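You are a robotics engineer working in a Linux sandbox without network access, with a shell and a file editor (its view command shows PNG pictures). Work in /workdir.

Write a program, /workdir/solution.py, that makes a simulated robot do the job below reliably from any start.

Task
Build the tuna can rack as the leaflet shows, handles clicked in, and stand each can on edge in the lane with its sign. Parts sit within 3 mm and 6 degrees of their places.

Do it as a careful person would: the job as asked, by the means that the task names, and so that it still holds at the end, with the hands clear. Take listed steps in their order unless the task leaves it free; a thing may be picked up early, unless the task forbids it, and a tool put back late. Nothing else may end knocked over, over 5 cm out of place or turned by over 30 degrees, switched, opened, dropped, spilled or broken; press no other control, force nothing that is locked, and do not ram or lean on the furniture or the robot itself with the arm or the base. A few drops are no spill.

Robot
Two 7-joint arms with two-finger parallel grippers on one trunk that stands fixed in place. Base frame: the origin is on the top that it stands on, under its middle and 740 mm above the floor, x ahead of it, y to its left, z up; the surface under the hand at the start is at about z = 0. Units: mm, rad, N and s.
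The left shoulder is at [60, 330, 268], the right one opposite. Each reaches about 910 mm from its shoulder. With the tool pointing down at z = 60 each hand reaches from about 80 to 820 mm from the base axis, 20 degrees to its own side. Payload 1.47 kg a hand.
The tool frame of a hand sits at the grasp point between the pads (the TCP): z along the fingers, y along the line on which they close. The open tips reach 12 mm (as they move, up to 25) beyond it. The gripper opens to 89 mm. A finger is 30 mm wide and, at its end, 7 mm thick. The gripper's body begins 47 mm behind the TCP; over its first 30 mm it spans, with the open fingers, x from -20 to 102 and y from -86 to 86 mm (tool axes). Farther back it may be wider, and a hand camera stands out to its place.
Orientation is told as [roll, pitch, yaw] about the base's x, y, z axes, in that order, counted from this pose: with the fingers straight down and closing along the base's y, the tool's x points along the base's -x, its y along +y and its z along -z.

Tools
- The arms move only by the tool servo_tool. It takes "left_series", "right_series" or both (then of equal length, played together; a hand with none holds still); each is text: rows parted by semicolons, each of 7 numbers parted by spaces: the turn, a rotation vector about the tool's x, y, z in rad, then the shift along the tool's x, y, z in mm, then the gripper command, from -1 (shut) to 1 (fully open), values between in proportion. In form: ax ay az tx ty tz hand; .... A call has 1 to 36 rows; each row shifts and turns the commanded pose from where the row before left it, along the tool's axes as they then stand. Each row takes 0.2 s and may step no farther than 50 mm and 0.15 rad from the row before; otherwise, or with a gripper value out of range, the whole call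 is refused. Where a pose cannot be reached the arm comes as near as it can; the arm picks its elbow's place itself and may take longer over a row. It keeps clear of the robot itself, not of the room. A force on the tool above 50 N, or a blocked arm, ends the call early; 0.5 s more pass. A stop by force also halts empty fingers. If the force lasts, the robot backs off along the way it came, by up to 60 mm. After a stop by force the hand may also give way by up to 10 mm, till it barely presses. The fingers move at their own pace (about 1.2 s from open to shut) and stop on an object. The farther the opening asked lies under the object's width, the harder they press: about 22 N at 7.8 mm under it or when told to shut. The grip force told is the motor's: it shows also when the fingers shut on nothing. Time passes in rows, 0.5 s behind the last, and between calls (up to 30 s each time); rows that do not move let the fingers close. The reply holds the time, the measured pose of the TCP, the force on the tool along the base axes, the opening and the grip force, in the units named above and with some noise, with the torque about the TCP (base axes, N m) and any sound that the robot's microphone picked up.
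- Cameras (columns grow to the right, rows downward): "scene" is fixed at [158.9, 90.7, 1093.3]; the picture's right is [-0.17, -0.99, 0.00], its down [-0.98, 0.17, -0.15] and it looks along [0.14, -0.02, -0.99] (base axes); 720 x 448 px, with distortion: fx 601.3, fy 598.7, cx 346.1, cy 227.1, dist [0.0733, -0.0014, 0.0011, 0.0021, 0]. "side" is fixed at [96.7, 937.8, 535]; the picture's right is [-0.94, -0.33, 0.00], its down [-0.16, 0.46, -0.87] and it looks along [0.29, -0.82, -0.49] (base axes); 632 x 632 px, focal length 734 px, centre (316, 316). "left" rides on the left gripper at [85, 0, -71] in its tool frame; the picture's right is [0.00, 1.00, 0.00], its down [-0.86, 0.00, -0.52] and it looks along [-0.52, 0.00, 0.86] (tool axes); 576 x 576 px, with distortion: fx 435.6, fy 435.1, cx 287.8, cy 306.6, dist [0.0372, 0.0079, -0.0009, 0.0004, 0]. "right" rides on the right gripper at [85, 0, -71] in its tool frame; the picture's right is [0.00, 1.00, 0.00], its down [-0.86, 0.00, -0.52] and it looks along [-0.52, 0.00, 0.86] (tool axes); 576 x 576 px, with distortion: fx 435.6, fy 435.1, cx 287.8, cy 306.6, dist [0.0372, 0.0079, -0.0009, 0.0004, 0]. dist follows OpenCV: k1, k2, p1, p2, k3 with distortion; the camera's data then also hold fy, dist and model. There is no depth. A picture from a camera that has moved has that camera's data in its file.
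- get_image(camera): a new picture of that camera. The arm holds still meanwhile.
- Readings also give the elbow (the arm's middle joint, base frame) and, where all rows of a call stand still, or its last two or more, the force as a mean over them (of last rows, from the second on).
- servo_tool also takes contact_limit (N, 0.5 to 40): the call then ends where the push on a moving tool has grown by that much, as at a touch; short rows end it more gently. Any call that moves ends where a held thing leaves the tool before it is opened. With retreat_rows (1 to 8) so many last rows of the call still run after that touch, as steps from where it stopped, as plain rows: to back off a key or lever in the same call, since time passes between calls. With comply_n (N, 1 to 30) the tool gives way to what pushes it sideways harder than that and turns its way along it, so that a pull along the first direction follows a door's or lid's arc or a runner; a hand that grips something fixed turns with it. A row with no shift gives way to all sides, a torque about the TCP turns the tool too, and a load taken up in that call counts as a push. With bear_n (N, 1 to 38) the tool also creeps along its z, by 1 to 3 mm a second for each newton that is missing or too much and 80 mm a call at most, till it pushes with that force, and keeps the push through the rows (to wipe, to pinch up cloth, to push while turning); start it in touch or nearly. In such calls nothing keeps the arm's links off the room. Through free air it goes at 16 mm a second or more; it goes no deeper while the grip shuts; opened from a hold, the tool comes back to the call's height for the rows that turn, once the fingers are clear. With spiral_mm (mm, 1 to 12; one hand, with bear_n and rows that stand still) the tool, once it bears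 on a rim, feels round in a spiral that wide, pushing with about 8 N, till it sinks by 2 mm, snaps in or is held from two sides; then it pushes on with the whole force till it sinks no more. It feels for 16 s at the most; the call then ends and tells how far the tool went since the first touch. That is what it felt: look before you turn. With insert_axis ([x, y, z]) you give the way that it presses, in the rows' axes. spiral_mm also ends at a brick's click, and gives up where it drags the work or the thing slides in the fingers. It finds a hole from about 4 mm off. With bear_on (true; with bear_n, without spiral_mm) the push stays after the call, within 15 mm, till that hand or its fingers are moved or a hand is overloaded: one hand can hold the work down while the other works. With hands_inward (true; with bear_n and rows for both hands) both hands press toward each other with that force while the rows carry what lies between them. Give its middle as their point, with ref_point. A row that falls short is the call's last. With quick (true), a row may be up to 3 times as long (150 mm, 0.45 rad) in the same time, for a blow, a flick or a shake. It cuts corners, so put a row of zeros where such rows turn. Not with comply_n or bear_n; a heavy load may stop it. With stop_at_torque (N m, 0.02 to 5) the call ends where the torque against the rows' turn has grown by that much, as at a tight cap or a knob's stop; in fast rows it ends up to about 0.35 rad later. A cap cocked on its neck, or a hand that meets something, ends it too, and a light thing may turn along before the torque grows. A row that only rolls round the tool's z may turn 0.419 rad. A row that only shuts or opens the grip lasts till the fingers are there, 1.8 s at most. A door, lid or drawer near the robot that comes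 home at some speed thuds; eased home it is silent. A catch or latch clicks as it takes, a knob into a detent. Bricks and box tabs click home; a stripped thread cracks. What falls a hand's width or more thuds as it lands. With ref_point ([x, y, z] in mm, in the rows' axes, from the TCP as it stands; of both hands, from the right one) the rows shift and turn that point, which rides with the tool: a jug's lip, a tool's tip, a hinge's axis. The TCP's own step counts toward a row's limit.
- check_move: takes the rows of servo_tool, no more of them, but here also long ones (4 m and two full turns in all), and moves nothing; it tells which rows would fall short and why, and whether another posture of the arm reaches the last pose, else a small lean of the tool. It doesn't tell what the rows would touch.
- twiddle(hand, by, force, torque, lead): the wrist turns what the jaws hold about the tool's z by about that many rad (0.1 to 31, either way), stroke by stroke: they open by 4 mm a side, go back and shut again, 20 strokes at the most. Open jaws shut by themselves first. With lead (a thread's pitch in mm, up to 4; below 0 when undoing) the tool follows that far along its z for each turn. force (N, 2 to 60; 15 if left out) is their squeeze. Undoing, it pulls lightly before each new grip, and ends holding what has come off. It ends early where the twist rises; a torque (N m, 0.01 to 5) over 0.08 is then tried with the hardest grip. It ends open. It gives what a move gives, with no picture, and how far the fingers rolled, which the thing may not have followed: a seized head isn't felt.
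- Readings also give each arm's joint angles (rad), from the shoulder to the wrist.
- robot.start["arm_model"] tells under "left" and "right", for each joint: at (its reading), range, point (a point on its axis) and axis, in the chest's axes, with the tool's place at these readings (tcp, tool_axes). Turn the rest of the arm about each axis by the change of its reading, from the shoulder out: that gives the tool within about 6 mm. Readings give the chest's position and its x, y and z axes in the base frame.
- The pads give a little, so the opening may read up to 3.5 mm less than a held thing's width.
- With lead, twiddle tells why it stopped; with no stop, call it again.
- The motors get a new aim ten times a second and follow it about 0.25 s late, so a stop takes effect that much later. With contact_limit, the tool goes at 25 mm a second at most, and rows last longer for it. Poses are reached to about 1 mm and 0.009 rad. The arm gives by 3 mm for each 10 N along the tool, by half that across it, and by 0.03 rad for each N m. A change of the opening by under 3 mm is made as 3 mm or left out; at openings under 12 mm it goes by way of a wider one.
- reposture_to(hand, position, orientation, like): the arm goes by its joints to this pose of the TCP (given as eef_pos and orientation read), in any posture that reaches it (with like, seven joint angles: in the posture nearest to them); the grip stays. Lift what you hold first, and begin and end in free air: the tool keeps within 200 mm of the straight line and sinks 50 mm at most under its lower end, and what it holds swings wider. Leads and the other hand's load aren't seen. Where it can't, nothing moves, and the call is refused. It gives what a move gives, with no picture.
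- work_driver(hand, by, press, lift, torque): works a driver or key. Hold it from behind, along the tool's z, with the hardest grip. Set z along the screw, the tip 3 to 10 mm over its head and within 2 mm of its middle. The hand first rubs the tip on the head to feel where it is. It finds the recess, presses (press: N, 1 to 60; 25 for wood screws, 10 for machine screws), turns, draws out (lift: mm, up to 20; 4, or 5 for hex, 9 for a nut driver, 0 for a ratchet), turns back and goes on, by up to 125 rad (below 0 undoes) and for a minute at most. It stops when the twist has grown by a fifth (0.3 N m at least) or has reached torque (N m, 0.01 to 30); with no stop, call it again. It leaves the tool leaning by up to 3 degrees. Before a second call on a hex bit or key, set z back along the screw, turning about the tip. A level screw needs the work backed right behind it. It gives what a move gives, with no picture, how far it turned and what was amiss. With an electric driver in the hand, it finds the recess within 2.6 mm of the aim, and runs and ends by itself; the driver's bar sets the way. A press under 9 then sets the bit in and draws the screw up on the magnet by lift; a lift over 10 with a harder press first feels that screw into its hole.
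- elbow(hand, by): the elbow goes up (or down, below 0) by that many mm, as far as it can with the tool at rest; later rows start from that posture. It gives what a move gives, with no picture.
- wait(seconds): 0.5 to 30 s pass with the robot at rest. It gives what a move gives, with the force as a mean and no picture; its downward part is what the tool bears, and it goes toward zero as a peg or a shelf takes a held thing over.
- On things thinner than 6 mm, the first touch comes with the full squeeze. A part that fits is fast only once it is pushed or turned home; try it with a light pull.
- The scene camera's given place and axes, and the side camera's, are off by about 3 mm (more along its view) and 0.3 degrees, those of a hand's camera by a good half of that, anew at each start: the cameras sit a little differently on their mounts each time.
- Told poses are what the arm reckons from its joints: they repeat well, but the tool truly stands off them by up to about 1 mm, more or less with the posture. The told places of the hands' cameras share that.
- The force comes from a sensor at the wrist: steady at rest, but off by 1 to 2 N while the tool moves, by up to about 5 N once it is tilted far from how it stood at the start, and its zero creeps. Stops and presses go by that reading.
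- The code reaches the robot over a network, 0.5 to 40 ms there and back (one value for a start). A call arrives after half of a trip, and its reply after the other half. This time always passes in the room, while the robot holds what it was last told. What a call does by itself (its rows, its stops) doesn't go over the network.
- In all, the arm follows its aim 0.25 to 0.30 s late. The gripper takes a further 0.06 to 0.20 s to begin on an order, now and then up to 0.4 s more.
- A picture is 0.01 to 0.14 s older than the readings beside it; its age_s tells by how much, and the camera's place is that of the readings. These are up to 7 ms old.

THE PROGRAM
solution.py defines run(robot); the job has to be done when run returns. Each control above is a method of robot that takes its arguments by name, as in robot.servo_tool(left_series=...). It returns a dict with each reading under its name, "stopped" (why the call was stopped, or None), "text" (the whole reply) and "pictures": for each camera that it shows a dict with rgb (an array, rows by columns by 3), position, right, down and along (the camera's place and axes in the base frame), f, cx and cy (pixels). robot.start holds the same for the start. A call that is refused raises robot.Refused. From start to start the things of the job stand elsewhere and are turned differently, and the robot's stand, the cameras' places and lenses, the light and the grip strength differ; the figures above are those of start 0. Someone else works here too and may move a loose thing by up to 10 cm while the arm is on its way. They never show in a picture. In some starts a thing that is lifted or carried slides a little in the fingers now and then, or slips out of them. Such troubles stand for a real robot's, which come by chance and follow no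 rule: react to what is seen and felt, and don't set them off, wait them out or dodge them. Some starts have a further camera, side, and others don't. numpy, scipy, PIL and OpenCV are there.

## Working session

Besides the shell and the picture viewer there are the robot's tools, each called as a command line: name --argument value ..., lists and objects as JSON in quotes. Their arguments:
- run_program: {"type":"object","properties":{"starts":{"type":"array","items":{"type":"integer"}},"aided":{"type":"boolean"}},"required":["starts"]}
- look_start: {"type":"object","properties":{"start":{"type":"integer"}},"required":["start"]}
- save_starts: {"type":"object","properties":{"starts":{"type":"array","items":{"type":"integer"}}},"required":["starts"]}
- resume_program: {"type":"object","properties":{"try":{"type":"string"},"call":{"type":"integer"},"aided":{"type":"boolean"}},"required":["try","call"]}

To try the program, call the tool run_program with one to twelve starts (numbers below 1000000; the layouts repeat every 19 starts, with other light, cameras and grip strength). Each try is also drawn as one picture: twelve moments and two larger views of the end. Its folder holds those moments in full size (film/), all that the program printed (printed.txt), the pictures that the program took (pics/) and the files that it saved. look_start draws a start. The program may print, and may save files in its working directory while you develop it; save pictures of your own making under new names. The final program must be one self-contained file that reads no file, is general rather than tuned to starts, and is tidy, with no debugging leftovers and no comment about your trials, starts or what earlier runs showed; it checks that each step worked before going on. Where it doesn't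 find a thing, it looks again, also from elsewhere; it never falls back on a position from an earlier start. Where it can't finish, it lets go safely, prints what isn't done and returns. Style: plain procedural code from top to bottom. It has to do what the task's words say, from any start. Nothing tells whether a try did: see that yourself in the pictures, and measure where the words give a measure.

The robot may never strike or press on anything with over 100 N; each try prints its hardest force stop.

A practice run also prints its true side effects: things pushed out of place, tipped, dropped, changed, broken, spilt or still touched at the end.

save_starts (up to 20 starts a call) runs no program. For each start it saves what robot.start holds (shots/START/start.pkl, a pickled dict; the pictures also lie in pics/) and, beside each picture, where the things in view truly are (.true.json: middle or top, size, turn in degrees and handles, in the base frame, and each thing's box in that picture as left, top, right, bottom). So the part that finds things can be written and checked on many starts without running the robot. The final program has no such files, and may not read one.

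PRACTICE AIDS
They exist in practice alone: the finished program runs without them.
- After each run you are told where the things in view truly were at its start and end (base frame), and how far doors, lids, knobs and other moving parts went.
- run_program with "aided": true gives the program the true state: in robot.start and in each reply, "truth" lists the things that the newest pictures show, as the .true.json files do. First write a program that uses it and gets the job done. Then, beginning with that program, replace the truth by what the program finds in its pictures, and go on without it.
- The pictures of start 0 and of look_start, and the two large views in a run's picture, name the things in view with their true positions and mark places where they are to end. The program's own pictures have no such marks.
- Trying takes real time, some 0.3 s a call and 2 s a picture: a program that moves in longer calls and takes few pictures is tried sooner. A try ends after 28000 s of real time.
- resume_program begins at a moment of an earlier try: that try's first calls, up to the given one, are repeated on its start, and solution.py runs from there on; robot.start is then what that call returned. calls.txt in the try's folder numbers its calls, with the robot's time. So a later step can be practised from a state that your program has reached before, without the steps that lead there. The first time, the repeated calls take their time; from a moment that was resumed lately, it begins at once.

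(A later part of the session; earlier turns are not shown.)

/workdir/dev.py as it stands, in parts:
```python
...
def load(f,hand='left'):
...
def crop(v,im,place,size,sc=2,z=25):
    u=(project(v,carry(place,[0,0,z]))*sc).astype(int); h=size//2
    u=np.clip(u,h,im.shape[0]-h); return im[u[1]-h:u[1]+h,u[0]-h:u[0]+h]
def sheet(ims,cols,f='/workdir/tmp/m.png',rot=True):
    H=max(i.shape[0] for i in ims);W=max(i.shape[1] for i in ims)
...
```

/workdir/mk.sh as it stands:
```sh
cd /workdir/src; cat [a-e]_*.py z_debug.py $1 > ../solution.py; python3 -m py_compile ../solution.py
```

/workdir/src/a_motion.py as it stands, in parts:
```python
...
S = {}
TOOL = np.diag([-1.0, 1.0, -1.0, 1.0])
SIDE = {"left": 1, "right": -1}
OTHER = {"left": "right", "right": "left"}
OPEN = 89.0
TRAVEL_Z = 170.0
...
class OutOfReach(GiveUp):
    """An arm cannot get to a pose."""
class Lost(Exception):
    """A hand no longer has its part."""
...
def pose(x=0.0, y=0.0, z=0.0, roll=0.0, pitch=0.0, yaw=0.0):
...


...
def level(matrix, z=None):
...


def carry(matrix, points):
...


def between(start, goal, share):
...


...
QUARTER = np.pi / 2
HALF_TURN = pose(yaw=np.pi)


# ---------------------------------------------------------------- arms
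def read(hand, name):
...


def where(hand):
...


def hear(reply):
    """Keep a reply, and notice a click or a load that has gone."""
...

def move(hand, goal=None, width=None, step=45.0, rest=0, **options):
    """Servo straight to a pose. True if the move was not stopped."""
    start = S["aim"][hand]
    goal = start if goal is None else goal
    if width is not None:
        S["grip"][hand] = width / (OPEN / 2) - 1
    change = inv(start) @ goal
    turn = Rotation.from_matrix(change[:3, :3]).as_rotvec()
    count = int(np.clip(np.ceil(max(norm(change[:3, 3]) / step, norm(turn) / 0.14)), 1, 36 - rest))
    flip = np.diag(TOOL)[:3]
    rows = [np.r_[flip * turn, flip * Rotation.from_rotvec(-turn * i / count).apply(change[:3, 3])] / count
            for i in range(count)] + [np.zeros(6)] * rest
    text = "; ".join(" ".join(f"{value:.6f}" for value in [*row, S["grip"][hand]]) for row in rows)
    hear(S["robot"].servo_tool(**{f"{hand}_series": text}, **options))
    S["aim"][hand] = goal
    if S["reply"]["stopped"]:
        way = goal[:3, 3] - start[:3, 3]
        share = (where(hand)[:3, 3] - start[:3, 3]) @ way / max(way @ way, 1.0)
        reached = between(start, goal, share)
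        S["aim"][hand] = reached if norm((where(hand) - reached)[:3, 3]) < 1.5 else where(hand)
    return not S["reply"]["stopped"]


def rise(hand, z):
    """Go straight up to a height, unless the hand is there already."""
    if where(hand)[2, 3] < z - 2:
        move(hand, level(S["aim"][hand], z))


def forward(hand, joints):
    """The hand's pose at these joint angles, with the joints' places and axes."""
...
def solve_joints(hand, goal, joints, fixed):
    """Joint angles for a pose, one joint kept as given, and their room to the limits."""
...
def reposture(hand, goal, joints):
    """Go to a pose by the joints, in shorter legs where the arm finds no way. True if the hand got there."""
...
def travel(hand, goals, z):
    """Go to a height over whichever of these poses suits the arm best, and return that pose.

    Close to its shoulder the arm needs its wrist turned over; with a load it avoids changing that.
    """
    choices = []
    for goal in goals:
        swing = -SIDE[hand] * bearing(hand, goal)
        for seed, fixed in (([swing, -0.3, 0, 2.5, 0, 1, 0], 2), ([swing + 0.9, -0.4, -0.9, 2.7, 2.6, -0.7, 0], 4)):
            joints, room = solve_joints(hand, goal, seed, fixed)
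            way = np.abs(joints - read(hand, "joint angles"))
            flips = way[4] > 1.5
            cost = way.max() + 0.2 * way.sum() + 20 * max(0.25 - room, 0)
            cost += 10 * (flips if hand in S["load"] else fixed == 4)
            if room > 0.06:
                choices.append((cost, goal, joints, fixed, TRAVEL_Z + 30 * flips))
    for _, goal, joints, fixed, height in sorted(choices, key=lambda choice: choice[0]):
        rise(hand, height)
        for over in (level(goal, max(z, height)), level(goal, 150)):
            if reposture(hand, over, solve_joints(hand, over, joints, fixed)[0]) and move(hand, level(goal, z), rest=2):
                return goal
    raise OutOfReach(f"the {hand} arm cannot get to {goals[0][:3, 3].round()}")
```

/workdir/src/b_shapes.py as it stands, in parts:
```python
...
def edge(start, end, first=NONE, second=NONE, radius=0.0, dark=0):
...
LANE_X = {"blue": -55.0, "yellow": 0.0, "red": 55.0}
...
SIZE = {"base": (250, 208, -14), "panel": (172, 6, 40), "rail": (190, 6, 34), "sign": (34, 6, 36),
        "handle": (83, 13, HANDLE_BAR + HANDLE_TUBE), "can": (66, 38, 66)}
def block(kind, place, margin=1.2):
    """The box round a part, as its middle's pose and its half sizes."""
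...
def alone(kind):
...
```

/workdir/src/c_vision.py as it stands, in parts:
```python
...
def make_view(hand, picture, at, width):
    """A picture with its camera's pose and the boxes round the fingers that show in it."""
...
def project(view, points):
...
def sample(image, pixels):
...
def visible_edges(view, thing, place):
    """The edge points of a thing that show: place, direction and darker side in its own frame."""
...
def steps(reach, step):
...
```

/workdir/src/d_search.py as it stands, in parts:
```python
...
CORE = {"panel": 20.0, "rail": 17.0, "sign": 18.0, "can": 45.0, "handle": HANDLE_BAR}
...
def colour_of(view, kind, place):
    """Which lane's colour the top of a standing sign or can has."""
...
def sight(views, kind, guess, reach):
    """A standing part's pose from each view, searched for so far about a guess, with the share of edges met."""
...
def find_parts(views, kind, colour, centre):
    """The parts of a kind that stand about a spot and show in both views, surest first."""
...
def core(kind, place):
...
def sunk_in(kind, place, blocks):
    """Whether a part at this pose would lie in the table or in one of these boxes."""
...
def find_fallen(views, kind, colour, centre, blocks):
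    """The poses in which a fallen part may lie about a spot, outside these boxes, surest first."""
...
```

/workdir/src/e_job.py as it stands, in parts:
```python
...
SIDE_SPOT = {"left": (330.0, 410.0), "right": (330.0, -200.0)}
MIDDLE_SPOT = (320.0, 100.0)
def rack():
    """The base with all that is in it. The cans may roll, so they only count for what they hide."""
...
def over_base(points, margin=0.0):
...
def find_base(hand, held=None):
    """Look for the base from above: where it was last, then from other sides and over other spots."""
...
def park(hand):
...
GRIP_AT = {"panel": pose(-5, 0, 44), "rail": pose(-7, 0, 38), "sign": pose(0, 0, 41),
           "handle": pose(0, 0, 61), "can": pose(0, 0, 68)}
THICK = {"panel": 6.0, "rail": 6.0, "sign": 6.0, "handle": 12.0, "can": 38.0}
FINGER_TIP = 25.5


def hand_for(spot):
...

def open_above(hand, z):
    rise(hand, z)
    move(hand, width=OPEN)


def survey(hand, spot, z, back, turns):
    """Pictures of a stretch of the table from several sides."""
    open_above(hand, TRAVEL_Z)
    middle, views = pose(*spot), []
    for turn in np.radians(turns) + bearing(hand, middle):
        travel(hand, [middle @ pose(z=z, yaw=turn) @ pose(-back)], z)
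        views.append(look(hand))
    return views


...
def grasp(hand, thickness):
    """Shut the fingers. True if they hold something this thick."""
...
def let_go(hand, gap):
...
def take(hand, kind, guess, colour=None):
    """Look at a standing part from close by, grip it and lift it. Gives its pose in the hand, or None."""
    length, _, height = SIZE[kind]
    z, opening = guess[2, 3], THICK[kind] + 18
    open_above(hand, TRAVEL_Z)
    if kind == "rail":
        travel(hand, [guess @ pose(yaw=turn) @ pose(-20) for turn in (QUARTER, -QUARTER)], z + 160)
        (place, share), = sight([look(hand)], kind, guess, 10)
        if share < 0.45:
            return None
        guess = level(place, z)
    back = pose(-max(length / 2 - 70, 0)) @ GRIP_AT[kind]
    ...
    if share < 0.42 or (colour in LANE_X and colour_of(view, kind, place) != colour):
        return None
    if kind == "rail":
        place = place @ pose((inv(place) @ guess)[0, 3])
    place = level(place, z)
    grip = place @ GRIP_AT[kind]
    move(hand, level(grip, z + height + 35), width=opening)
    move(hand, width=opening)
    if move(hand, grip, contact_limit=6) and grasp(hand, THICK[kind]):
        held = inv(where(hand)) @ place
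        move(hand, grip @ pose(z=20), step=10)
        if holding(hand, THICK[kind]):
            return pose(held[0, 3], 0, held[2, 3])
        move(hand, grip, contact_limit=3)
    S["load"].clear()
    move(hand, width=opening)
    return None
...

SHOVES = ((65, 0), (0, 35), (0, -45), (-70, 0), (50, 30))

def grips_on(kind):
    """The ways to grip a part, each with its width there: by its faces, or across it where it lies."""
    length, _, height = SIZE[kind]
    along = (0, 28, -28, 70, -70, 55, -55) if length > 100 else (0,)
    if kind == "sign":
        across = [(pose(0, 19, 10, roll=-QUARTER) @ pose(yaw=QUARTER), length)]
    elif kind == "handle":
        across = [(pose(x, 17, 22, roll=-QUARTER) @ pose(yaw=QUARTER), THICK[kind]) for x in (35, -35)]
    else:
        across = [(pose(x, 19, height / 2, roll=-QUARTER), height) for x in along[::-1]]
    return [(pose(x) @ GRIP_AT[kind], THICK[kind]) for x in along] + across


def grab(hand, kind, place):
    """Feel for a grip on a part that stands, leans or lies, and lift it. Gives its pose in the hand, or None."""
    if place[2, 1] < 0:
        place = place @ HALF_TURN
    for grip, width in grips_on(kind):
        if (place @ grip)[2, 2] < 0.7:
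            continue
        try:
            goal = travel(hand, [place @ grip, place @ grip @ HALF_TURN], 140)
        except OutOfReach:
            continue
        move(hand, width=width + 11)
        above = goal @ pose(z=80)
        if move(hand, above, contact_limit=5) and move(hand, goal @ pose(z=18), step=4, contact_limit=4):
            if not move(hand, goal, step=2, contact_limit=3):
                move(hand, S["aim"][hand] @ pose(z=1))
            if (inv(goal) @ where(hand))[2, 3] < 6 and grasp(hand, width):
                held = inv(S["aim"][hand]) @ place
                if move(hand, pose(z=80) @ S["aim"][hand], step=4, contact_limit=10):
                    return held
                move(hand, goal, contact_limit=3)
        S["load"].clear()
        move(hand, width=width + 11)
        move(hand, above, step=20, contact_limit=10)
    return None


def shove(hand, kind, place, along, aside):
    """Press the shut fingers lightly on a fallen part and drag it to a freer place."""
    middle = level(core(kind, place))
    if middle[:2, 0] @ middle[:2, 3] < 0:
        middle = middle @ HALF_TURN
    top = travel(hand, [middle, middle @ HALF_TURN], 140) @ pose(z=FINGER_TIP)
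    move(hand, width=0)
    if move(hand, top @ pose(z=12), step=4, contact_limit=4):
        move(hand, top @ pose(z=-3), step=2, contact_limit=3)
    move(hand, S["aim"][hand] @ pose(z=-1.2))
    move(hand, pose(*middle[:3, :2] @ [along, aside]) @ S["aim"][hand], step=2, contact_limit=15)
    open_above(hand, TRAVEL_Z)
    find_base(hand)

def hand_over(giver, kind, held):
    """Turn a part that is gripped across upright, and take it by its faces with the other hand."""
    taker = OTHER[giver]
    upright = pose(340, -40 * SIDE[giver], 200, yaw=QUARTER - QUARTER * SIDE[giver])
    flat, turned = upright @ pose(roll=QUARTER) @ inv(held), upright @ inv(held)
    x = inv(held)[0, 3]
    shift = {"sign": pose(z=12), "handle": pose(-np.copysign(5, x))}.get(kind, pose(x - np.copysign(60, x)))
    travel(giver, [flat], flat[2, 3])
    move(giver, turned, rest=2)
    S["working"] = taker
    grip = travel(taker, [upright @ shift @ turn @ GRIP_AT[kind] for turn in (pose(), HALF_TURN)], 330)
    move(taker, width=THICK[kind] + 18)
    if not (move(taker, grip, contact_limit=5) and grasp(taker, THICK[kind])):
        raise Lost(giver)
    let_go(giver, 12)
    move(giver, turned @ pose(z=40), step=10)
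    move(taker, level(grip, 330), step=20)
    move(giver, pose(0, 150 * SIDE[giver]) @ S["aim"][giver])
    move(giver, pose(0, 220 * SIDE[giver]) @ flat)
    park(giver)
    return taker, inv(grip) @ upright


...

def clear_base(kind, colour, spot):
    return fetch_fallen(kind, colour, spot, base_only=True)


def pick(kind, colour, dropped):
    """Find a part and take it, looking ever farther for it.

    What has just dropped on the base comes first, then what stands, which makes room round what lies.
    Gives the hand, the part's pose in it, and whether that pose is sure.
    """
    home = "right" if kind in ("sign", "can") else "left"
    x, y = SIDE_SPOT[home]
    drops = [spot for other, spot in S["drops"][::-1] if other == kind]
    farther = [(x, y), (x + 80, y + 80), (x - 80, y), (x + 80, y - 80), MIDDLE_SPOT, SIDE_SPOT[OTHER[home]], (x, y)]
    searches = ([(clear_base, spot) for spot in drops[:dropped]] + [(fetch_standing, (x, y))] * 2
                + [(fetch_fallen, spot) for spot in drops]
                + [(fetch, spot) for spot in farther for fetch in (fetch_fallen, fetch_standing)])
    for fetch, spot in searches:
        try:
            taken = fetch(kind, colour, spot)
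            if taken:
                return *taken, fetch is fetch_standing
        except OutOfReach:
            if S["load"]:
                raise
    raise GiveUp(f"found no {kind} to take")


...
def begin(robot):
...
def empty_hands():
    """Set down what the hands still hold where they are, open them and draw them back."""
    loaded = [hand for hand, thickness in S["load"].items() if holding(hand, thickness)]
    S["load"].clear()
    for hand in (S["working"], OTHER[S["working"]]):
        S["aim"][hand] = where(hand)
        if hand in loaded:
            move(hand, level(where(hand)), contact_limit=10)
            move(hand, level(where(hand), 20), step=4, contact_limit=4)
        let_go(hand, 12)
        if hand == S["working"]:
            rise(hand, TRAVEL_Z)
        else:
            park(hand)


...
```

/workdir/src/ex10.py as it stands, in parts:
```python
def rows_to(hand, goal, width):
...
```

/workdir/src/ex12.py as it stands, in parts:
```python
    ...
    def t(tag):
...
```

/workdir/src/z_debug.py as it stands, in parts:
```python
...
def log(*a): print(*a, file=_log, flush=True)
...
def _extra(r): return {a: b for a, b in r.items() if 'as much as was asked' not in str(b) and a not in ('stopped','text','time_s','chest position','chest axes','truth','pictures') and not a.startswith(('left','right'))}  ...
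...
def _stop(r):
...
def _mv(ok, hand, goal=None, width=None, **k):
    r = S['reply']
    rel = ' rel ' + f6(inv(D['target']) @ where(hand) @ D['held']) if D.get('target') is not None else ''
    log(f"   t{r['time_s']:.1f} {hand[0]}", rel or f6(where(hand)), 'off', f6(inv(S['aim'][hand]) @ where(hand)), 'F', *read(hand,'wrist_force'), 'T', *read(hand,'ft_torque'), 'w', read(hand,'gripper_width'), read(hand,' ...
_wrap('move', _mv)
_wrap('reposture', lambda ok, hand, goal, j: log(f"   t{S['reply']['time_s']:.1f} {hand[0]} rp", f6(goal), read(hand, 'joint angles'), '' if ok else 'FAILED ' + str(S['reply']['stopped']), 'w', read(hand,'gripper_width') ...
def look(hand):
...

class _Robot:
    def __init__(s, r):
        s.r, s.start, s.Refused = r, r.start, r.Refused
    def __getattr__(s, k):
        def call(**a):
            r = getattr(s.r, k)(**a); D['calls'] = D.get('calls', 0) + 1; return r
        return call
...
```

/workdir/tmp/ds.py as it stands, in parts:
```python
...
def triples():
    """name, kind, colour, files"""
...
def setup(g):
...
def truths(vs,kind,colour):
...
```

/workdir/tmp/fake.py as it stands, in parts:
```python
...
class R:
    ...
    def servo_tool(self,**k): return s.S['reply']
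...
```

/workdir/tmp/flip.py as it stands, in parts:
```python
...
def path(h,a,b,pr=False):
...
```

```bash
cd /workdir; cat > tmp/t16.py <<'E'
import sys,re; sys.path.insert(0,'/workdir')
from dev import *
class R: start=pickle.load(open('/workdir/shots/0/start.pkl','rb'))
S['robot']=R
for d in sorted(glob.glob('/workdir/runs/024_start*')):
    prev={}; out=[]; kind=''
    for l in open(d+'/log.txt'):
        if l.startswith('PICK'):
            _,n,kind,_=l.split()
            if int(n)>7: break
        m=re.match(r'   t[\d.]+ (\w) rp \[(.*?)\] \[(.*?)\].* w ([\d.]+)',l)
        if m:
            h={'l':'left','r':'right'}[m[1]]; j=np.array(m[3].split(','),float)
            if h in prev and float(m[4])<13 and kind in('panel','rail'):
                best=(0,)
                for s in np.linspace(0,1,21):
                    P=forward(h,prev[h]+(j-prev[h])*s)[0]; e=carry(P,[(x,0,-44) for x in(-85,100)]); k=e[:,0].argmax()
                    best=max(best,(round(e[k,0]),round(e[k,1]),round(e[k,2])))
                out.append(best)
            prev[h]=j
    print(d[-2:],int(d[-2:])%19,max(out),[o[0] for o in out])
E
python3 tmp/t16.py; python3 - <<'E'
import sys; sys.path.insert(0,'/workdir')
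from dev import *
ims=[]
for s in (0,2,10,11,13,14):
    st=pickle.load(open(f'shots/{s}/start.pkl','rb')); p=st['pictures'].get('side')
    if p is None: print(s,'no side'); continue
    v=make_view('left',p,pose(z=5000),89); im=v['rgb'].copy()
    for z,c in((0,(255,0,0)),(130,(0,160,0))):
        for x in (500,550,600):
            u=project(v,np.array([[x,y,z] for y in(-100,350)],float)).astype(int); cv2.line(im,tuple(u[0]),tuple(u[1]),c,1)
    ims.append(im)
sheet(ims[:3],3,rot=False)
E
```

```text
57 0 (543, 392, 127) [522, 520, 527, 543, 444, 405, 429]
58 1 (642, 263, 396) [471, 471, 495, 473, 355, 642]
59 2 (629, 234, 387) [471, 482, 483, 496, 546, 629, 340]
60 3 (636, 217, 376) [524, 525, 533, 555, 333, 636]
61 4 (528, 380, 127) [528, 520, 521, 522, 409, 447]
62 5 (629, 241, 386) [470, 471, 491, 517, 542, 629, 339]
63 6 (597, 275, 391) [471, 469, 305, 305, 491, 514, 415, 597, 413]
64 7 (468, 362, 126) [456, 456, 254, 468, 308]
65 8 (565, 335, 126) [521, 521, 541, 565, 332, 444]
66 9 (555, 371, 126) [500, 522, 534, 555, 458, 457, 330, 436]
67 10 (600, 207, 345) [487, 488, 476, 485, 590, 600]
68 11 (622, 288, 451) [468, 480, 474, 519, 584, 622, 373]
```

View /workdir/tmp/m.png

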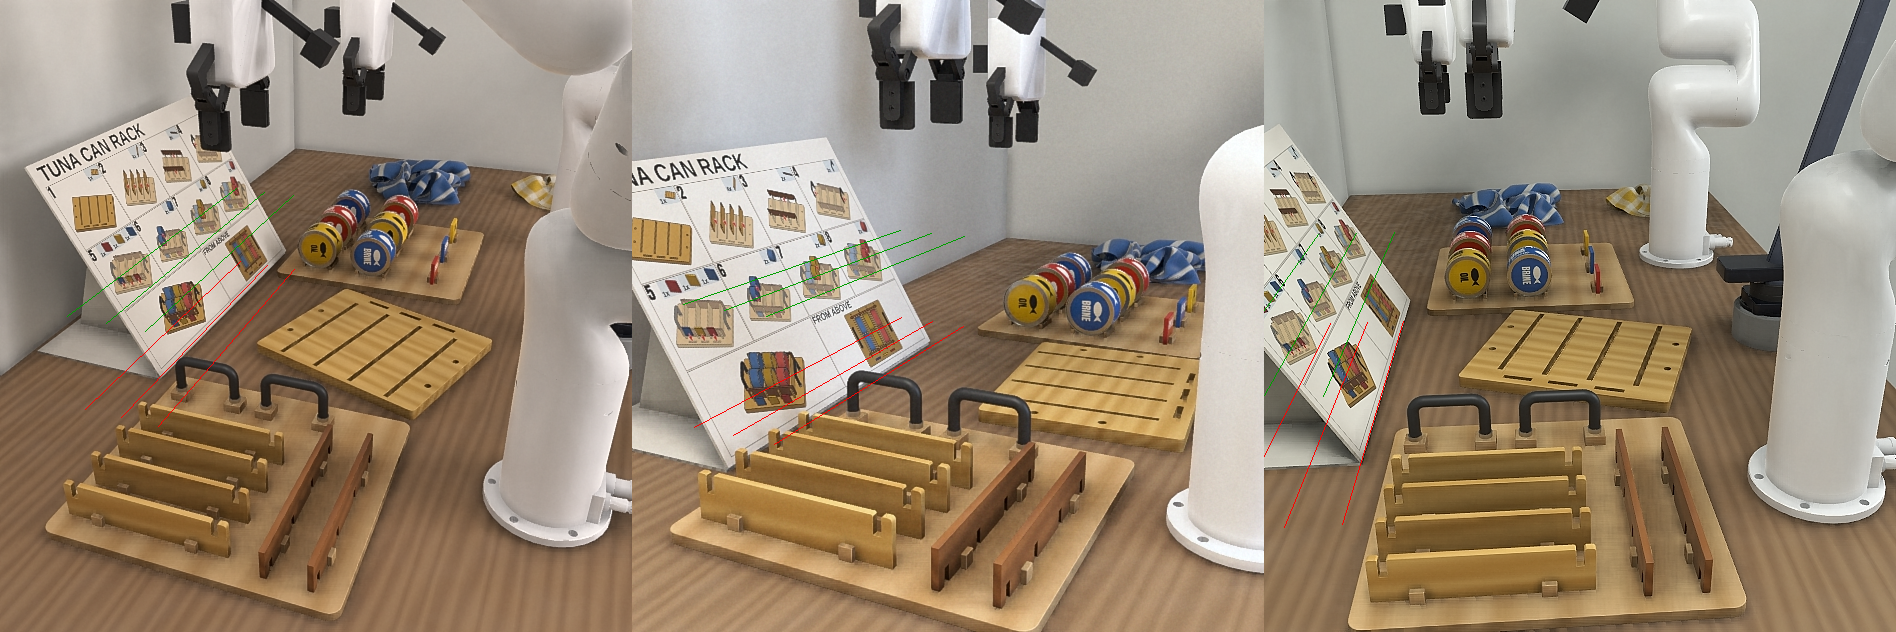

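```bash
cd /workdir; cp -r src keep/src_024; python3 - <<'E'
import re
def sub(f,a,b,n=1):
    s=open(f).read(); assert s.count(a)>=1,(f,a); assert n!=1 or s.count(a)==1,(f,a,s.count(a)); open(f,'w').write(s.replace(a,b))
A='src/a_motion.py'; E='src/e_job.py'; Dd='src/d_search.py'
s=open(A).read()
i=s.index('def move('); j=s.index('def rise(')
s=s[:i]+'''def rows_to(hand, goal, step=45.0, rest=0):
    """The rows that lead straight to a pose and rest there, as a call's argument."""
    change = inv(S["aim"][hand]) @ goal
    turn = Rotation.from_matrix(change[:3, :3]).as_rotvec()
    count = int(np.clip(np.ceil(max(norm(change[:3, 3]) / step, norm(turn) / 0.14)), 1, 36 - rest))
    flip = np.diag(TOOL)[:3]
    rows = [np.r_[flip * turn, flip * Rotation.from_rotvec(-turn * i / count).apply(change[:3, 3])] / count
            for i in range(count)] + [np.zeros(6)] * rest
    return {f"{hand}_series": "; ".join(" ".join(f"{value:.6f}" for value in [*row, S["grip"][hand]]) for row in rows)}


def falls_short(reply):
    return "short by" in reply["text"]


def move(hand, goal=None, width=None, step=45.0, rest=0, **options):
    """Servo straight to a pose. True if the hand got there without a stop."""
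    start = S["aim"][hand]
    goal = start if goal is None else goal
    if width is not None:
        S["grip"][hand] = width / (OPEN / 2) - 1
    hear(S["robot"].servo_tool(**rows_to(hand, goal, step, rest), **options))
    if falls_short(S["reply"]):
        S["aim"][hand] = where(hand)
    elif S["reply"]["stopped"]:
        way = goal[:3, 3] - start[:3, 3]
        reached = between(start, goal, (where(hand) - start)[:3, 3] @ way / max(way @ way, 1.0))
        S["aim"][hand] = reached if norm((where(hand) - reached)[:3, 3]) < 1.5 else where(hand)
    else:
        S["aim"][hand] = goal
    return S["aim"][hand] is goal


def reaches(hand, goal):
    """Whether the arm could go straight on to a pose."""
    return not falls_short(S["robot"].check_move(**rows_to(hand, goal)))


'''+s[j:]
open(A,'w').write(s)
sub(A,'''            S["aim"][hand] = where(hand)
            return False
        S["aim"][hand], done''','''            S["aim"][hand] = where(hand)
            raise OutOfReach(f"something is in the {hand} arm's way")
        S["aim"][hand], done''')
sub(A,'''    """Go to a height over whichever of these poses suits the arm best, and return that pose.
''','''    """Go to a height over whichever of these poses suits the arm best and is in its reach, and return that pose.
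''')
sub(A,'''        for over in (level(goal, max(z, height)), level(goal, 150)):
            if reposture(hand, over, solve_joints(hand, over, joints, fixed)[0]) and move(hand, level(goal, z), rest=2):
                return goal
''','''        if any(reposture(hand, over, solve_joints(hand, over, joints, fixed)[0])
               for over in (level(goal, max(z, height)), level(goal, 150))):
            move(hand, level(goal, z), rest=2)
            if goal[2, 3] > z - 5 or reaches(hand, goal):
                return goal
''')
sub(A,'HALF_TURN = pose(yaw=np.pi)\n','HALF_TURN = pose(yaw=np.pi)\nEITHER_WAY = (pose(), HALF_TURN)\n')
sub(E,'(pose(), HALF_TURN)','EITHER_WAY',0)
sub(E,'''def open_above(hand, z):
    rise(hand, z)
    move(hand, width=OPEN)


''','')
sub(E,'''    open_above(hand, TRAVEL_Z)
    middle, views''','''    middle, views''')
sub(E,'''pose(-back)], z)
''','''pose(-back)], z)
        move(hand, width=OPEN)
''')
s=open(E).read()
i=s.index('    z, opening = guess[2, 3]'); j=s.index('    if move(hand, grip, contact_limit=6) and grasp')
s=s[:i]+'''    z, opening = guess[2, 3], THICK[kind] + 14
    rise(hand, TRAVEL_Z)
    move(hand, width=opening)
    if kind == "rail":
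        travel(hand, [guess @ pose(z=160, yaw=turn) @ pose(-20) for turn in (QUARTER, -QUARTER)], z + 160)
        (place, share), = sight([look(hand)], kind, guess, 10)
        if share < 0.45:
            return None
        guess = level(place, z)
    grip = travel(hand, [guess @ turn @ GRIP_AT[kind] for turn in EITHER_WAY], z + height + 55)
    guess = grip @ inv(GRIP_AT[kind])
    if length > 140:
        move(hand, S["aim"][hand] @ pose(70 - length / 2), rest=2)
    view = look(hand)
    (place, share), = sight([view], kind, guess, 6)
    if share < (0.55 if kind == "panel" else 0.42) or (colour in LANE_X and colour_of(view, kind, place) != colour):
        return None
    if kind == "rail":
        place = place @ pose((inv(place) @ guess)[0, 3])
    place = level(place, z)
    grip = place @ GRIP_AT[kind]
    move(hand, level(grip, z + height + 35))
'''+s[j:]
i=s.index('def grab('); j=s.index('def clear_base(')
s=s[:i]+'''def grab(hand, kind, place):
    """Feel for a grip on a part that stands, leans or lies, and lift it. Gives its pose in the hand, or None.

    Across a plate that lies tilted the fingers lean half as far, so that the lower one gets down to its edge.
    """
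    if place[2, 1] < 0:
        place = place @ HALF_TURN
    for grip, width in grips_on(kind):
        ease = np.arctan2(place[2, 2], place[2, 1]) / 2 if kind in PLATES and width > THICK[kind] else 0.0
        eased = core(kind, place) @ pose(roll=ease) @ pose(z=-CORE[kind])
        goal = eased @ grip @ pose(z=-CORE[kind] * abs(np.sin(ease)))
        if goal[2, 2] < 0.75:
            continue
        rise(hand, TRAVEL_Z)
        move(hand, width=width + 11)
        try:
            goal = travel(hand, [goal @ turn for turn in EITHER_WAY], 140)
        except OutOfReach:
            continue
        above = goal @ pose(z=80)
        if move(hand, above, contact_limit=5) and move(hand, goal @ pose(z=18), step=4, contact_limit=4):
            move(hand, goal, step=2, contact_limit=3)
            if (inv(goal) @ where(hand))[2, 3] < 6.3 and grasp(hand, width):
                held = inv(S["aim"][hand]) @ eased
                if move(hand, pose(z=80) @ S["aim"][hand], step=4, contact_limit=10):
                    return held
                move(hand, goal, contact_limit=3)
        S["load"].clear()
        move(hand, width=width + 11)
        move(hand, above, step=20, contact_limit=10)
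    return None


def shove(hand, kind, place, along, aside):
    """Press the shut fingers lightly on a fallen part and drag it to a freer place."""
    middle = level(core(kind, place))
    if middle[:2, 0] @ middle[:2, 3] < 0:
        middle = middle @ HALF_TURN
    rise(hand, TRAVEL_Z)
    move(hand, width=0)
    top = travel(hand, [middle @ turn @ pose(z=FINGER_TIP) for turn in EITHER_WAY], 140)
    if move(hand, top @ pose(z=12), step=4, contact_limit=4):
        move(hand, top @ pose(z=-3), step=2, contact_limit=3)
    move(hand, S["aim"][hand] @ pose(z=-1.2))
    move(hand, pose(*middle[:3, :2] @ [along, aside]) @ S["aim"][hand], step=2, contact_limit=15)
    find_base(hand)


def hand_over(giver, kind, held):
    """Turn a part that is gripped across upright, and take it by its faces with the other hand."""
    taker = OTHER[giver]
    upright = pose(340, -40 * SIDE[giver], 200, yaw=QUARTER - QUARTER * SIDE[giver])
    flat, turned = upright @ pose(roll=QUARTER) @ inv(held), upright @ inv(held)
    x = inv(held)[0, 3]
    shift = {"sign": pose(z=12), "handle": pose(-np.copysign(5, x))}.get(kind, pose(x - np.copysign(60, x)))
    move(giver, level(S["aim"][giver], 200), step=20)
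    move(giver, pose(*(flat - S["aim"][giver])[:3, 3]) @ S["aim"][giver], step=25)
    travel(giver, [flat], flat[2, 3])
    move(giver, turned, rest=2)
    S["working"] = taker
    move(taker, width=THICK[kind] + 20)
    grip = travel(taker, [upright @ shift @ turn @ GRIP_AT[kind] for turn in EITHER_WAY], 330)
    if not (move(taker, grip, contact_limit=5) and grasp(taker, THICK[kind])):
        raise Lost(giver)
    let_go(giver, 12)
    move(giver, turned @ pose(z=40), step=10)
    move(taker, level(grip, 330), step=20)
    move(giver, pose(0, 150 * SIDE[giver]) @ S["aim"][giver])
    move(giver, pose(0, 220 * SIDE[giver]) @ flat)
    park(giver)
    return taker, inv(grip) @ upright


def in_work_area(spot, margin=0.0):
    """The nearest spot that keeps clear of the leaflet and the walls."""
    return np.clip(spot, WORK_AREA[0] + margin, WORK_AREA[1] - margin)


def fetch_fallen(kind, colour, spot, base_only=False):
    """Take a part that has fallen about a spot. Gives hand and pose in it, or None."""
    for along, aside in SHOVES:
        hand, spot = hand_for(spot), in_work_area(spot, 90)
        shoulder = np.array(S["robot"].start["arm_model"][hand]["point"][0][:2])
        spot = shoulder + (spot - shoulder) * max(1, 250 / norm(spot - shoulder))
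        views = survey(hand, spot, 280, 70, (90, 180, 270))
        known = [(S["base"] @ middle, half) for middle, half in rack()[1]]
        if kind in LOOKALIKE:
            known += [block(LOOKALIKE[kind], place, 5) for place in find_parts(views[::2], LOOKALIKE[kind], colour, spot)]
        line = [(x * SIZE[kind][0], 0, CORE[kind]) for x in steps(0.5, 0.1)]
        places = [place for place in find_fallen(views, kind, colour, spot, known)
                  if (in_work_area(place[:2, 3]) == place[:2, 3]).all()
                  and (not base_only or over_base(carry(place, line), 15))]
        if not places:
            break
        S["surveys"].clear()
        for place in places:
            held = grab(hand, kind, place)
            if held is not None:
                return (hand, held) if held[2, 2] > 0.5 else hand_over(hand, kind, held)
        if kind == "can":
            break
        shove(hand, kind, places[0], along, aside)
        spot = places[0][:2, 3]
    return None


'''+s[j:]
open(E,'w').write(s)
sub(E,'SHOVES = (','''PLATES = ("panel", "rail")
LOOKALIKE = {"panel": "rail", "sign": "can"}
WORK_AREA = np.array([(60.0, -450.0), (520.0, 700.0)])
SHOVES = (''')
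sub(E,'if length > 100 else (0,)','if kind in PLATES else (0,)')
sub(E,'    if length > 140:','    if kind in PLATES:')
sub(E,'''PLATES = ("panel", "rail")
''','')
sub(E,'FINGER_TIP = 25.5\n','PLATES = ("panel", "rail")\nFINGER_TIP = 25.5\n')
sub(E,'''                + [(fetch, spot) for spot in farther for fetch in (fetch_fallen, fetch_standing)])''','''                + [(fetch, spot) for fetch in (fetch_standing, fetch_fallen) for spot in farther])''')
sub(E,'''    farther = [(x, y), (x + 80, y + 80), (x - 80, y), (x + 80, y - 80), MIDDLE_SPOT, SIDE_SPOT[OTHER[home]], (x, y)]''','''    farther = [(x + 50, y + 60), (x - 50, y), (x + 50, y - 60), MIDDLE_SPOT, SIDE_SPOT[OTHER[home]], (x, y)]''')
Z='src/z_debug.py'
sub(Z,"_stop(r), _extra(r))\n","_stop(r), _extra(r), 'SHORT' if falls_short(r) else '')\n")
sub(Z,"r = getattr(s.r, k)(**a); D['calls'] = D.get('calls', 0) + 1; return r","""r = getattr(s.r, k)(**a); D['calls'] = D.get('calls', 0) + (k != 'check_move' or CHECK_COUNTS)
            if k == 'check_move' and (falls_short(r) or not D.get('cm')): D['cm'] = 1; log('  CHECK', r['text'][:300].replace('\\n', ' / '))
            return r""")
sub(Z,"class _Robot:","CHECK_COUNTS = True\nclass _Robot:")
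E
cat > src/ex12.py <<'E'

RESUME = ('024_start68', 4)
def run(robot):
    begin(robot); h = 'left'
    r = robot.check_move(**rows_to(h, S['aim'][h] @ pose(z=30))); print({k: str(v)[:300] for k, v in r.items()})
    try: travel(h, [pose(192.7, 382, 48, yaw=1.586)], 140)
    except OutOfReach as e: print(e)
    for w in (89, 20):
        move(h, width=w)
        for g in (pose(192.7, 382, 48, yaw=1.586), pose(170, 340, 48, yaw=1.586), pose(180, 400, 60, yaw=1.586, roll=-.6)):
            r = robot.check_move(**rows_to(h, g)); print(w, r['text'][:400])
    D['cm'] = 0; S['grip'][h] = 1
    print(robot.check_move(**rows_to(h, pose(192.7, 382, 48, yaw=1.586)))['text'])
E
sh mk.sh ex12.py
```

```text
(no output)
```

resume_program --try "024_start68" --call 139

```text
start 68: the program ran to its end; ended at 215 s after 14 calls; force stops 0; side effects: none; picture: runs/026_start68/film.png
truly, at the start (base frame, mm): can rack base middle [285.0, 100.0, 7.0], turned -90.0 degrees; lane panel middle [361.0, 496.0, 30.0], turned 1.0 degrees; lane panel middle [361.0, 451.0, 30.0], turned 1.0 degrees; lane panel middle [362.0, 406.0, 30.0], turned 1.0 degrees; lane panel middle [363.0, 361.0, 30.0], turned 1.0 degrees; cross rail middle [237.0, 414.0, 27.0], turned -89.0 degrees; cross rail middle [192.0, 413.0, 27.0], turned -89.0 degrees; brine sign middle [215.0, -201.0, 28.0], turned -88.0 degrees; brine tuna can middle [409.0, -280.0, 43.0], turned -178.0 degrees; brine tuna can middle [314.0, -113.0, 43.0], turned -178.0 degrees; oil sign middle [218.0, -286.0, 28.0], turned -88.0 degrees; oil tuna can middle [404.0, -110.0, 43.0], turned -178.0 degrees; oil tuna can middle [316.0, -197.0, 43.0], turned -178.0 degrees; chilli sign middle [213.0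, -116.0, 28.0], turned -88.0 degrees; chilli tuna can middle [406.0, -195.0, 43.0], turned -178.0 degrees; chilli tuna can middle [319.0, -282.0, 43.0], turned -178.0 degrees
truly, at the end (base frame, mm): can rack base middle [288.0, 100.0, 7.0], turned -90.0 degrees; lane panel middle [299.0, 18.0, 26.0], turned 0.0 degrees; lane panel middle [300.0, 128.0, 26.0], turned 0.0 degrees; lane panel middle [300.0, 183.0, 26.0], turned 0.0 degrees; lane panel middle [300.0, 73.0, 26.0], turned 0.0 degrees; cross rail middle [237.0, 414.0, 27.0], turned -89.0 degrees; cross rail middle [192.0, 414.0, 27.0], turned -89.0 degrees; brine sign middle [215.0, -201.0, 28.0], turned -88.0 degrees; brine tuna can middle [409.0, -280.0, 43.0], turned -178.0 degrees; brine tuna can middle [314.0, -113.0, 43.0], turned -178.0 degrees; oil sign middle [218.0, -286.0, 28.0], turned -88.0 degrees; oil tuna can middle [404.0, -110.0, 43.0], turned -178.0 degrees; oil tuna can middle [316.0, -197.0, 43.0], turned -178.0 degrees; chilli sign middle [213.0, -116.0, 28.0], turned -88.0 degrees; chilli tuna can middle [406.0, -195.0, 43.0], turned -178.0 degrees; chilli tuna can middle [319.0, -282.0, 43.0], turned -178.0 degrees
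{'stopped': 'None', 'text': 'every row is in reach', 'every row is in reach': '', 'pictures': '{}'}
89 left hand would fall short: row 1, 2, 3 (row 1: the arm would meet the robot's body; short by 13.0 mm and 0.0 rad; no clear posture reaches the last pose from here; it does with the tool turned by [-0.262, 0.0, 0.0] rad about the base axes)
89 left hand would fall short: row 1, 2, 3 (row 1: the arm would meet the robot's body; short by 26.0 mm and 0.0 rad; no clear posture reaches the last pose from here)
89 left hand would fall short: row 1, 2, 3, 4, 5 (row 1: the arm would meet the robot's body; short by 6.0 mm and 0.052 rad; no clear posture reaches the last pose from here; it does with the tool turned by [-0.314, 0.367, -0.209] rad about the base axes)
20 every row is in reach
20 left hand would fall short: row 1, 2, 3 (row 1: the arm would meet the robot's body; short by 7.0 mm and 0.0 rad; no clear posture reaches the last pose from here)
20 left hand would fall short: row 2, 3, 4, 5 (row 2: the arm would meet the robot's body; short by 15.0 mm and 0.105 rad; no clear posture reaches the last pose from here; it does with the tool turned by [-0.314, 0.367, -0.209] rad about the base axes)
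every row is in reach
```

```bash
cd /workdir; tail -16 runs/026_start68/calls.txt | tr '\n' ';'; ls tmp/ds | wc -l
```

```text
138 204.2 s servo_tool;139 205.4 s servo_tool;140 205.5 s check_move;141 206.6 s servo_tool;142 210.4 s reposture_to;143 211.7 s servo_tool;144 211.8 s check_move;145 213.5 s servo_tool;146 213.5 s check_move;147 213.5 s check_move;148 213.6 s check_move;149 215.3 s servo_tool;150 215.3 s check_move;151 215.3 s check_move;152 215.3 s check_move;153 215.4 s check_move;45
```

```bash
cd /workdir; ls tmp/ds | wc -l; cat > tmp/an.py <<'E'
import sys; sys.path.insert(0,'/workdir'); sys.path.insert(0,'/workdir/tmp')
from ds import *
def borrowed(views,kind,place,masks):
    n=b=0
    for v,m in zip(views,masks):
        pts=visible_edges(v,alone(kind),place)[0]
        if len(pts): n+=len(pts); b+=sample(m,project(v,carry(place,pts))).sum()
    return b/max(n,1)
def mask(v):
    m=np.zeros(v['image'].shape[:2],np.float32); pts,ways,_=visible_edges(v,rack(),S['base'])
    if len(pts):
      for a,b in zip(project(v,carry(S['base'],pts-2*ways)),project(v,carry(S['base'],pts+2*ways))): cv2.line(m,tuple(a.round().astype(int)),tuple(b.round().astype(int)),1,2)
    return m
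if __name__=='__main__':
  last=None
  for f in sorted(glob.glob('/workdir/tmp/ds/'+sys.argv[1]+'.pkl'),key=lambda f:[int(x) for x in re.findall(r'\d+',f)]):
    name,kind,colour,g,C=pickle.load(open(f,'rb'))
    if colour: continue
    vs,c,blocks=setup(g); T=truths(vs,kind,colour); found=[]; M=[mask(v) for v in vs]
    T=[t for t in T if not (abs(t[0][2]-(26 if kind=='panel' else 33))<1.5 and t[2]==0 and over_base([t[0]]))]
    out=[]; hit=set()
    for place,share in sorted(C,key=lambda s:-s[1]):
        if share>0.40 and place[2,2]>-0.9 and not sunk_in(kind,place,blocks+[block(kind,o,12) for o in found]):
            found.append(place); k=core(kind,place)[:3,3]; d=[norm(k-t[0]) for t in T]; i=int(np.argmin(d)) if T else None
            ok=T and d[i]<9
            if ok: hit.add(i)
            out.append('%s%.2f b%.2f %s t%.0f%s'%('*' if ok else '',share,borrowed(vs,kind,place,M),k.round().astype(int),np.degrees(np.arccos(place[2,2])),'/%d'%T[i][2] if ok else ''))
    key=(name[:6],[t for t in T],len(out))
    if key!=last: print(name,kind,' | '.join(out),'MISS',[t for i,t in enumerate(T) if i not in hit])
    last=key
E
python3 tmp/an.py '02[13]*' | sed -E 's/ +/ /g; s/\.0,/,/g; s/\.0\)/)/g'
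```

```text
60
021_20panel panel *0.61 b0.00 [365 420 30] t0/0 | 0.55 b0.00 [366 443 46] t92 | *0.54 b0.00 [331 271 30] t1/0 | *0.48 b0.00 [366 463 27] t88/0 MISS [((365, 510, 30), 0, 0)]
021_20rail rail *0.69 b0.01 [211 305 22] t91/90 | *0.59 b0.00 [240 430 27] t0/0 | 0.50 b0.00 [314 271 33] t3 | 0.46 b0.00 [374 419 33] t3 MISS []
021_38panel panel *0.53 b0.00 [415 419 30] t0/0 | *0.52 b0.00 [397 338 13] t90/90 | *0.52 b0.00 [415 464 31] t1/0 | 0.44 b0.00 [273 420 49] t67 | 0.42 b0.00 [417 487 46] t92 MISS [((415, 510, 30), 0, 0)]
021_38rail rail *0.58 b0.00 [244 429 27] t1/0 | *0.53 b0.00 [290 429 27] t0/0 | 0.47 b0.00 [425 414 34] t20 | 0.47 b0.00 [424 458 35] t22 | 0.41 b0.00 [424 509 33] t1 MISS []
021_40rail rail *0.73 b0.08 [238 127 31] t0/0 | 0.42 b0.00 [328 245 24] t37 MISS [((240, 430, 27), -90, 0)]
021_40panel panel *0.65 b0.00 [365 464 30] t0/0 | *0.60 b0.00 [365 374 30] t0/0 | *0.59 b0.00 [365 509 30] t0/0 | *0.50 b0.00 [364 436 24] t86/93 MISS []
021_41rail rail *0.66 b0.00 [246 373 27] t0/0 | *0.57 b0.00 [292 374 27] t1/0 | 0.45 b0.00 [425 412 33] t1 | 0.44 b0.00 [424 452 33] t16 MISS []
021_41panel panel *0.64 b0.00 [415 457 30] t0/0 | *0.64 b0.00 [416 412 30] t0/0 | *0.61 b0.00 [398 288 13] t89/90 | *0.60 b0.00 [418 324 30] t6/6 MISS []
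021_44rail rail *0.62 b0.00 [238 424 27] t0/0 | *0.59 b0.00 [212 375 26] t0/0 | 0.48 b0.00 [375 499 32] t1 | 0.46 b0.00 [372 455 32] t3 | 0.43 b0.00 [351 364 32] t3 MISS []
021_44panel panel *0.56 b0.14 [313 117 34] t0/0 MISS [((361, 366, 30), -2, 0), ((364, 455, 30), -2, 0), ((365, 500, 30), -2, 0)]
021_47panel panel *0.55 b0.00 [414 516 30] t0/0 | *0.54 b0.00 [413 562 30] t1/0 | *0.52 b0.00 [414 426 30] t1/0 | *0.51 b0.00 [414 471 30] t0/0 MISS []
021_47rail rail *0.55 b0.07 [326 179 32] t0/0 MISS [((289, 480, 27), -90, 0)]
021_50rail rail *0.62 b0.00 [219 431 19] t64/65 | 0.55 b0.00 [374 561 33] t1 | 0.47 b0.00 [363 385 32] t3 | 0.47 b0.00 [374 516 33] t0 | 0.42 b0.00 [355 472 33] t4 MISS [((241, 480, 27), -90, 5)]
021_50panel panel *0.64 b0.00 [365 471 30] t0/0 | *0.63 b0.00 [354 386 30] t0/0 | *0.63 b0.00 [365 516 30] t1/0 | *0.58 b0.00 [365 561 30] t1/0 | 0.41 b0.00 [223 473 47] t74 MISS []
021_53rail rail *0.65 b0.00 [187 418 27] t0/0 | *0.63 b0.00 [233 418 27] t0/0 | 0.46 b0.00 [366 499 33] t2 | 0.44 b0.00 [367 409 33] t1 | 0.41 b0.00 [348 456 33] t3 | 0.41 b0.00 [373 375 33] t1 MISS []
021_53panel panel *0.62 b0.00 [357 455 30] t0/0 | *0.62 b0.00 [358 409 30] t0/0 | *0.61 b0.00 [356 500 30] t1/0 | *0.59 b0.00 [364 371 30] t0/0 MISS []
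023_38:0 panel *0.64 b0.00 [378 219 3] t90/90 MISS [((415, 510, 30), 0, 0)]
023_38:1 panel *0.64 b0.00 [378 219 3] t90/90 MISS []
023_38:2 panel *0.64 b0.00 [386 220 3] t90/90 MISS []
023_38:3 rail *0.56 b0.00 [237 383 25] t91/90 MISS []
023_40:0 panel *0.63 b0.16 [251 131 17] t91/90 MISS [((253, 172, 26), 3, 5), ((365, 375, 30), 0, 0), ((365, 510, 30), 0, 0)]
023_40:1 panel *0.72 b0.02 [252 163 17] t92/90 | 0.41 b0.10 [246 153 37] t92 MISS [((365, 375, 30), 0, 0), ((365, 510, 30), 0, 0)]
023_40:2 rail 0.47 b0.01 [330 245 23] t145 MISS [((215, 164, 38), -91, 92), ((240, 429, 27), -90, 0)]
023_40:4 rail 0.40 b0.01 [274 245 20] t41 MISS [((197, 95, 79), -85, 16), ((237, 170, 38), -107, 96)]
023_40:5 rail MISS [((197, 95, 79), -85, 16), ((237, 170, 38), -107, 96)]
023_40:6 rail 0.48 b0.25 [172 89 56] t150 | 0.44 b0.01 [316 246 22] t145 | 0.42 b0.21 [151 78 20] t150 MISS [((197, 95, 79), -85, 16), ((237, 170, 38), -107, 96)]
023_40:7 rail MISS [((215, 94, 65), -110, 84), ((236, 171, 38), -107, 96)]
023_40:8 rail 0.42 b0.00 [474 338 51] t148 MISS [((215, 94, 65), -110, 84), ((236, 171, 38), -107, 96)]
023_40:10 rail 0.43 b0.00 [200 411 35] t25 MISS [((215, 94, 65), -110, 84), ((237, 171, 38), -107, 96)]
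023_40:11 rail MISS [((215, 94, 65), -110, 84), ((237, 171, 38), -107, 96)]
023_40:17 rail 0.43 b0.00 [493 332 35] t145 MISS [((215, 94, 65), -110, 84), ((237, 171, 38), -107, 96)]
023_46:0 panel *0.42 b0.36 [346 166 23] t100/90 MISS [((415, 465, 30), 0, 0)]
023_46:1 panel *0.44 b0.22 [347 166 25] t110/90 MISS []
023_46:2 panel MISS [((346, 165, 17), -5, 90)]
023_46:3 panel 0.41 b0.00 [232 438 31] t140 MISS [((346, 165, 17), -5, 90)]
023_46:4 panel MISS [((346, 165, 17), -5, 90)]
023_46:5 panel *0.53 b0.17 [345 165 16] t90/90 | 0.45 b0.00 [273 421 49] t67 MISS []
023_46:6 panel *0.46 b0.13 [396 163 24] t111/90 MISS []
023_46:7 panel *0.51 b0.26 [396 193 17] t88/90 MISS []
023_46:8 rail *0.68 b0.00 [247 438 27] t0/0 | *0.47 b0.01 [399 362 29] t138/148 MISS []
023_46:9 rail *0.71 b0.00 [247 438 27] t0/0 MISS [((412, 364, 26), -98, 148)]
023_46:10 rail *0.69 b0.01 [411 364 26] t148/148 | 0.40 b0.46 [385 214 30] t19 MISS []
023_46:11 rail MISS [((427, 365, 27), -111, 156)]
023_46:15 rail 0.45 b0.00 [548 216 12] t24 MISS [((427, 365, 27), -111, 156)]
023_46:19 rail MISS [((427, 365, 27), -111, 156)]
023_48:0 panel *0.57 b0.00 [371 415 30] t0/0 | *0.56 b0.00 [371 371 30] t0/0 | *0.56 b0.00 [370 325 30] t0/0 | *0.55 b0.00 [372 460 30] t0/0 MISS []
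```

```bash
cd /workdir; kill -- -$(cat /tmp/bash_jobs.1000/03d6feef1510/pid); cat > tmp/t17.py <<'E'
import sys; sys.path.insert(0,'/workdir'); sys.path.insert(0,'/workdir/tmp')
from ds import *
T={t[0]:t for t in triples()}; ims=[]
for n in sys.argv[1:]:
    name,kind,colour,g=T[n]; vs,c,b=setup(g); tr=[t for t in truths(vs,kind,colour) if t[2]>8]
    P=pose(*tr[0][0]) if tr else pose(*c,20)
    for v in vs:
        im=cv2.resize(v['rgb'],None,fx=1.3,fy=1.3,interpolation=cv2.INTER_CUBIC); ims.append(crop(v,im,P,330,1.3,0))
sheet(ims,6)
E
python3 tmp/t17.py 023_46:0 023_46:2 023_40:2 023_40:7 023_46:10 023_46:11
```

```text
(no output)
```

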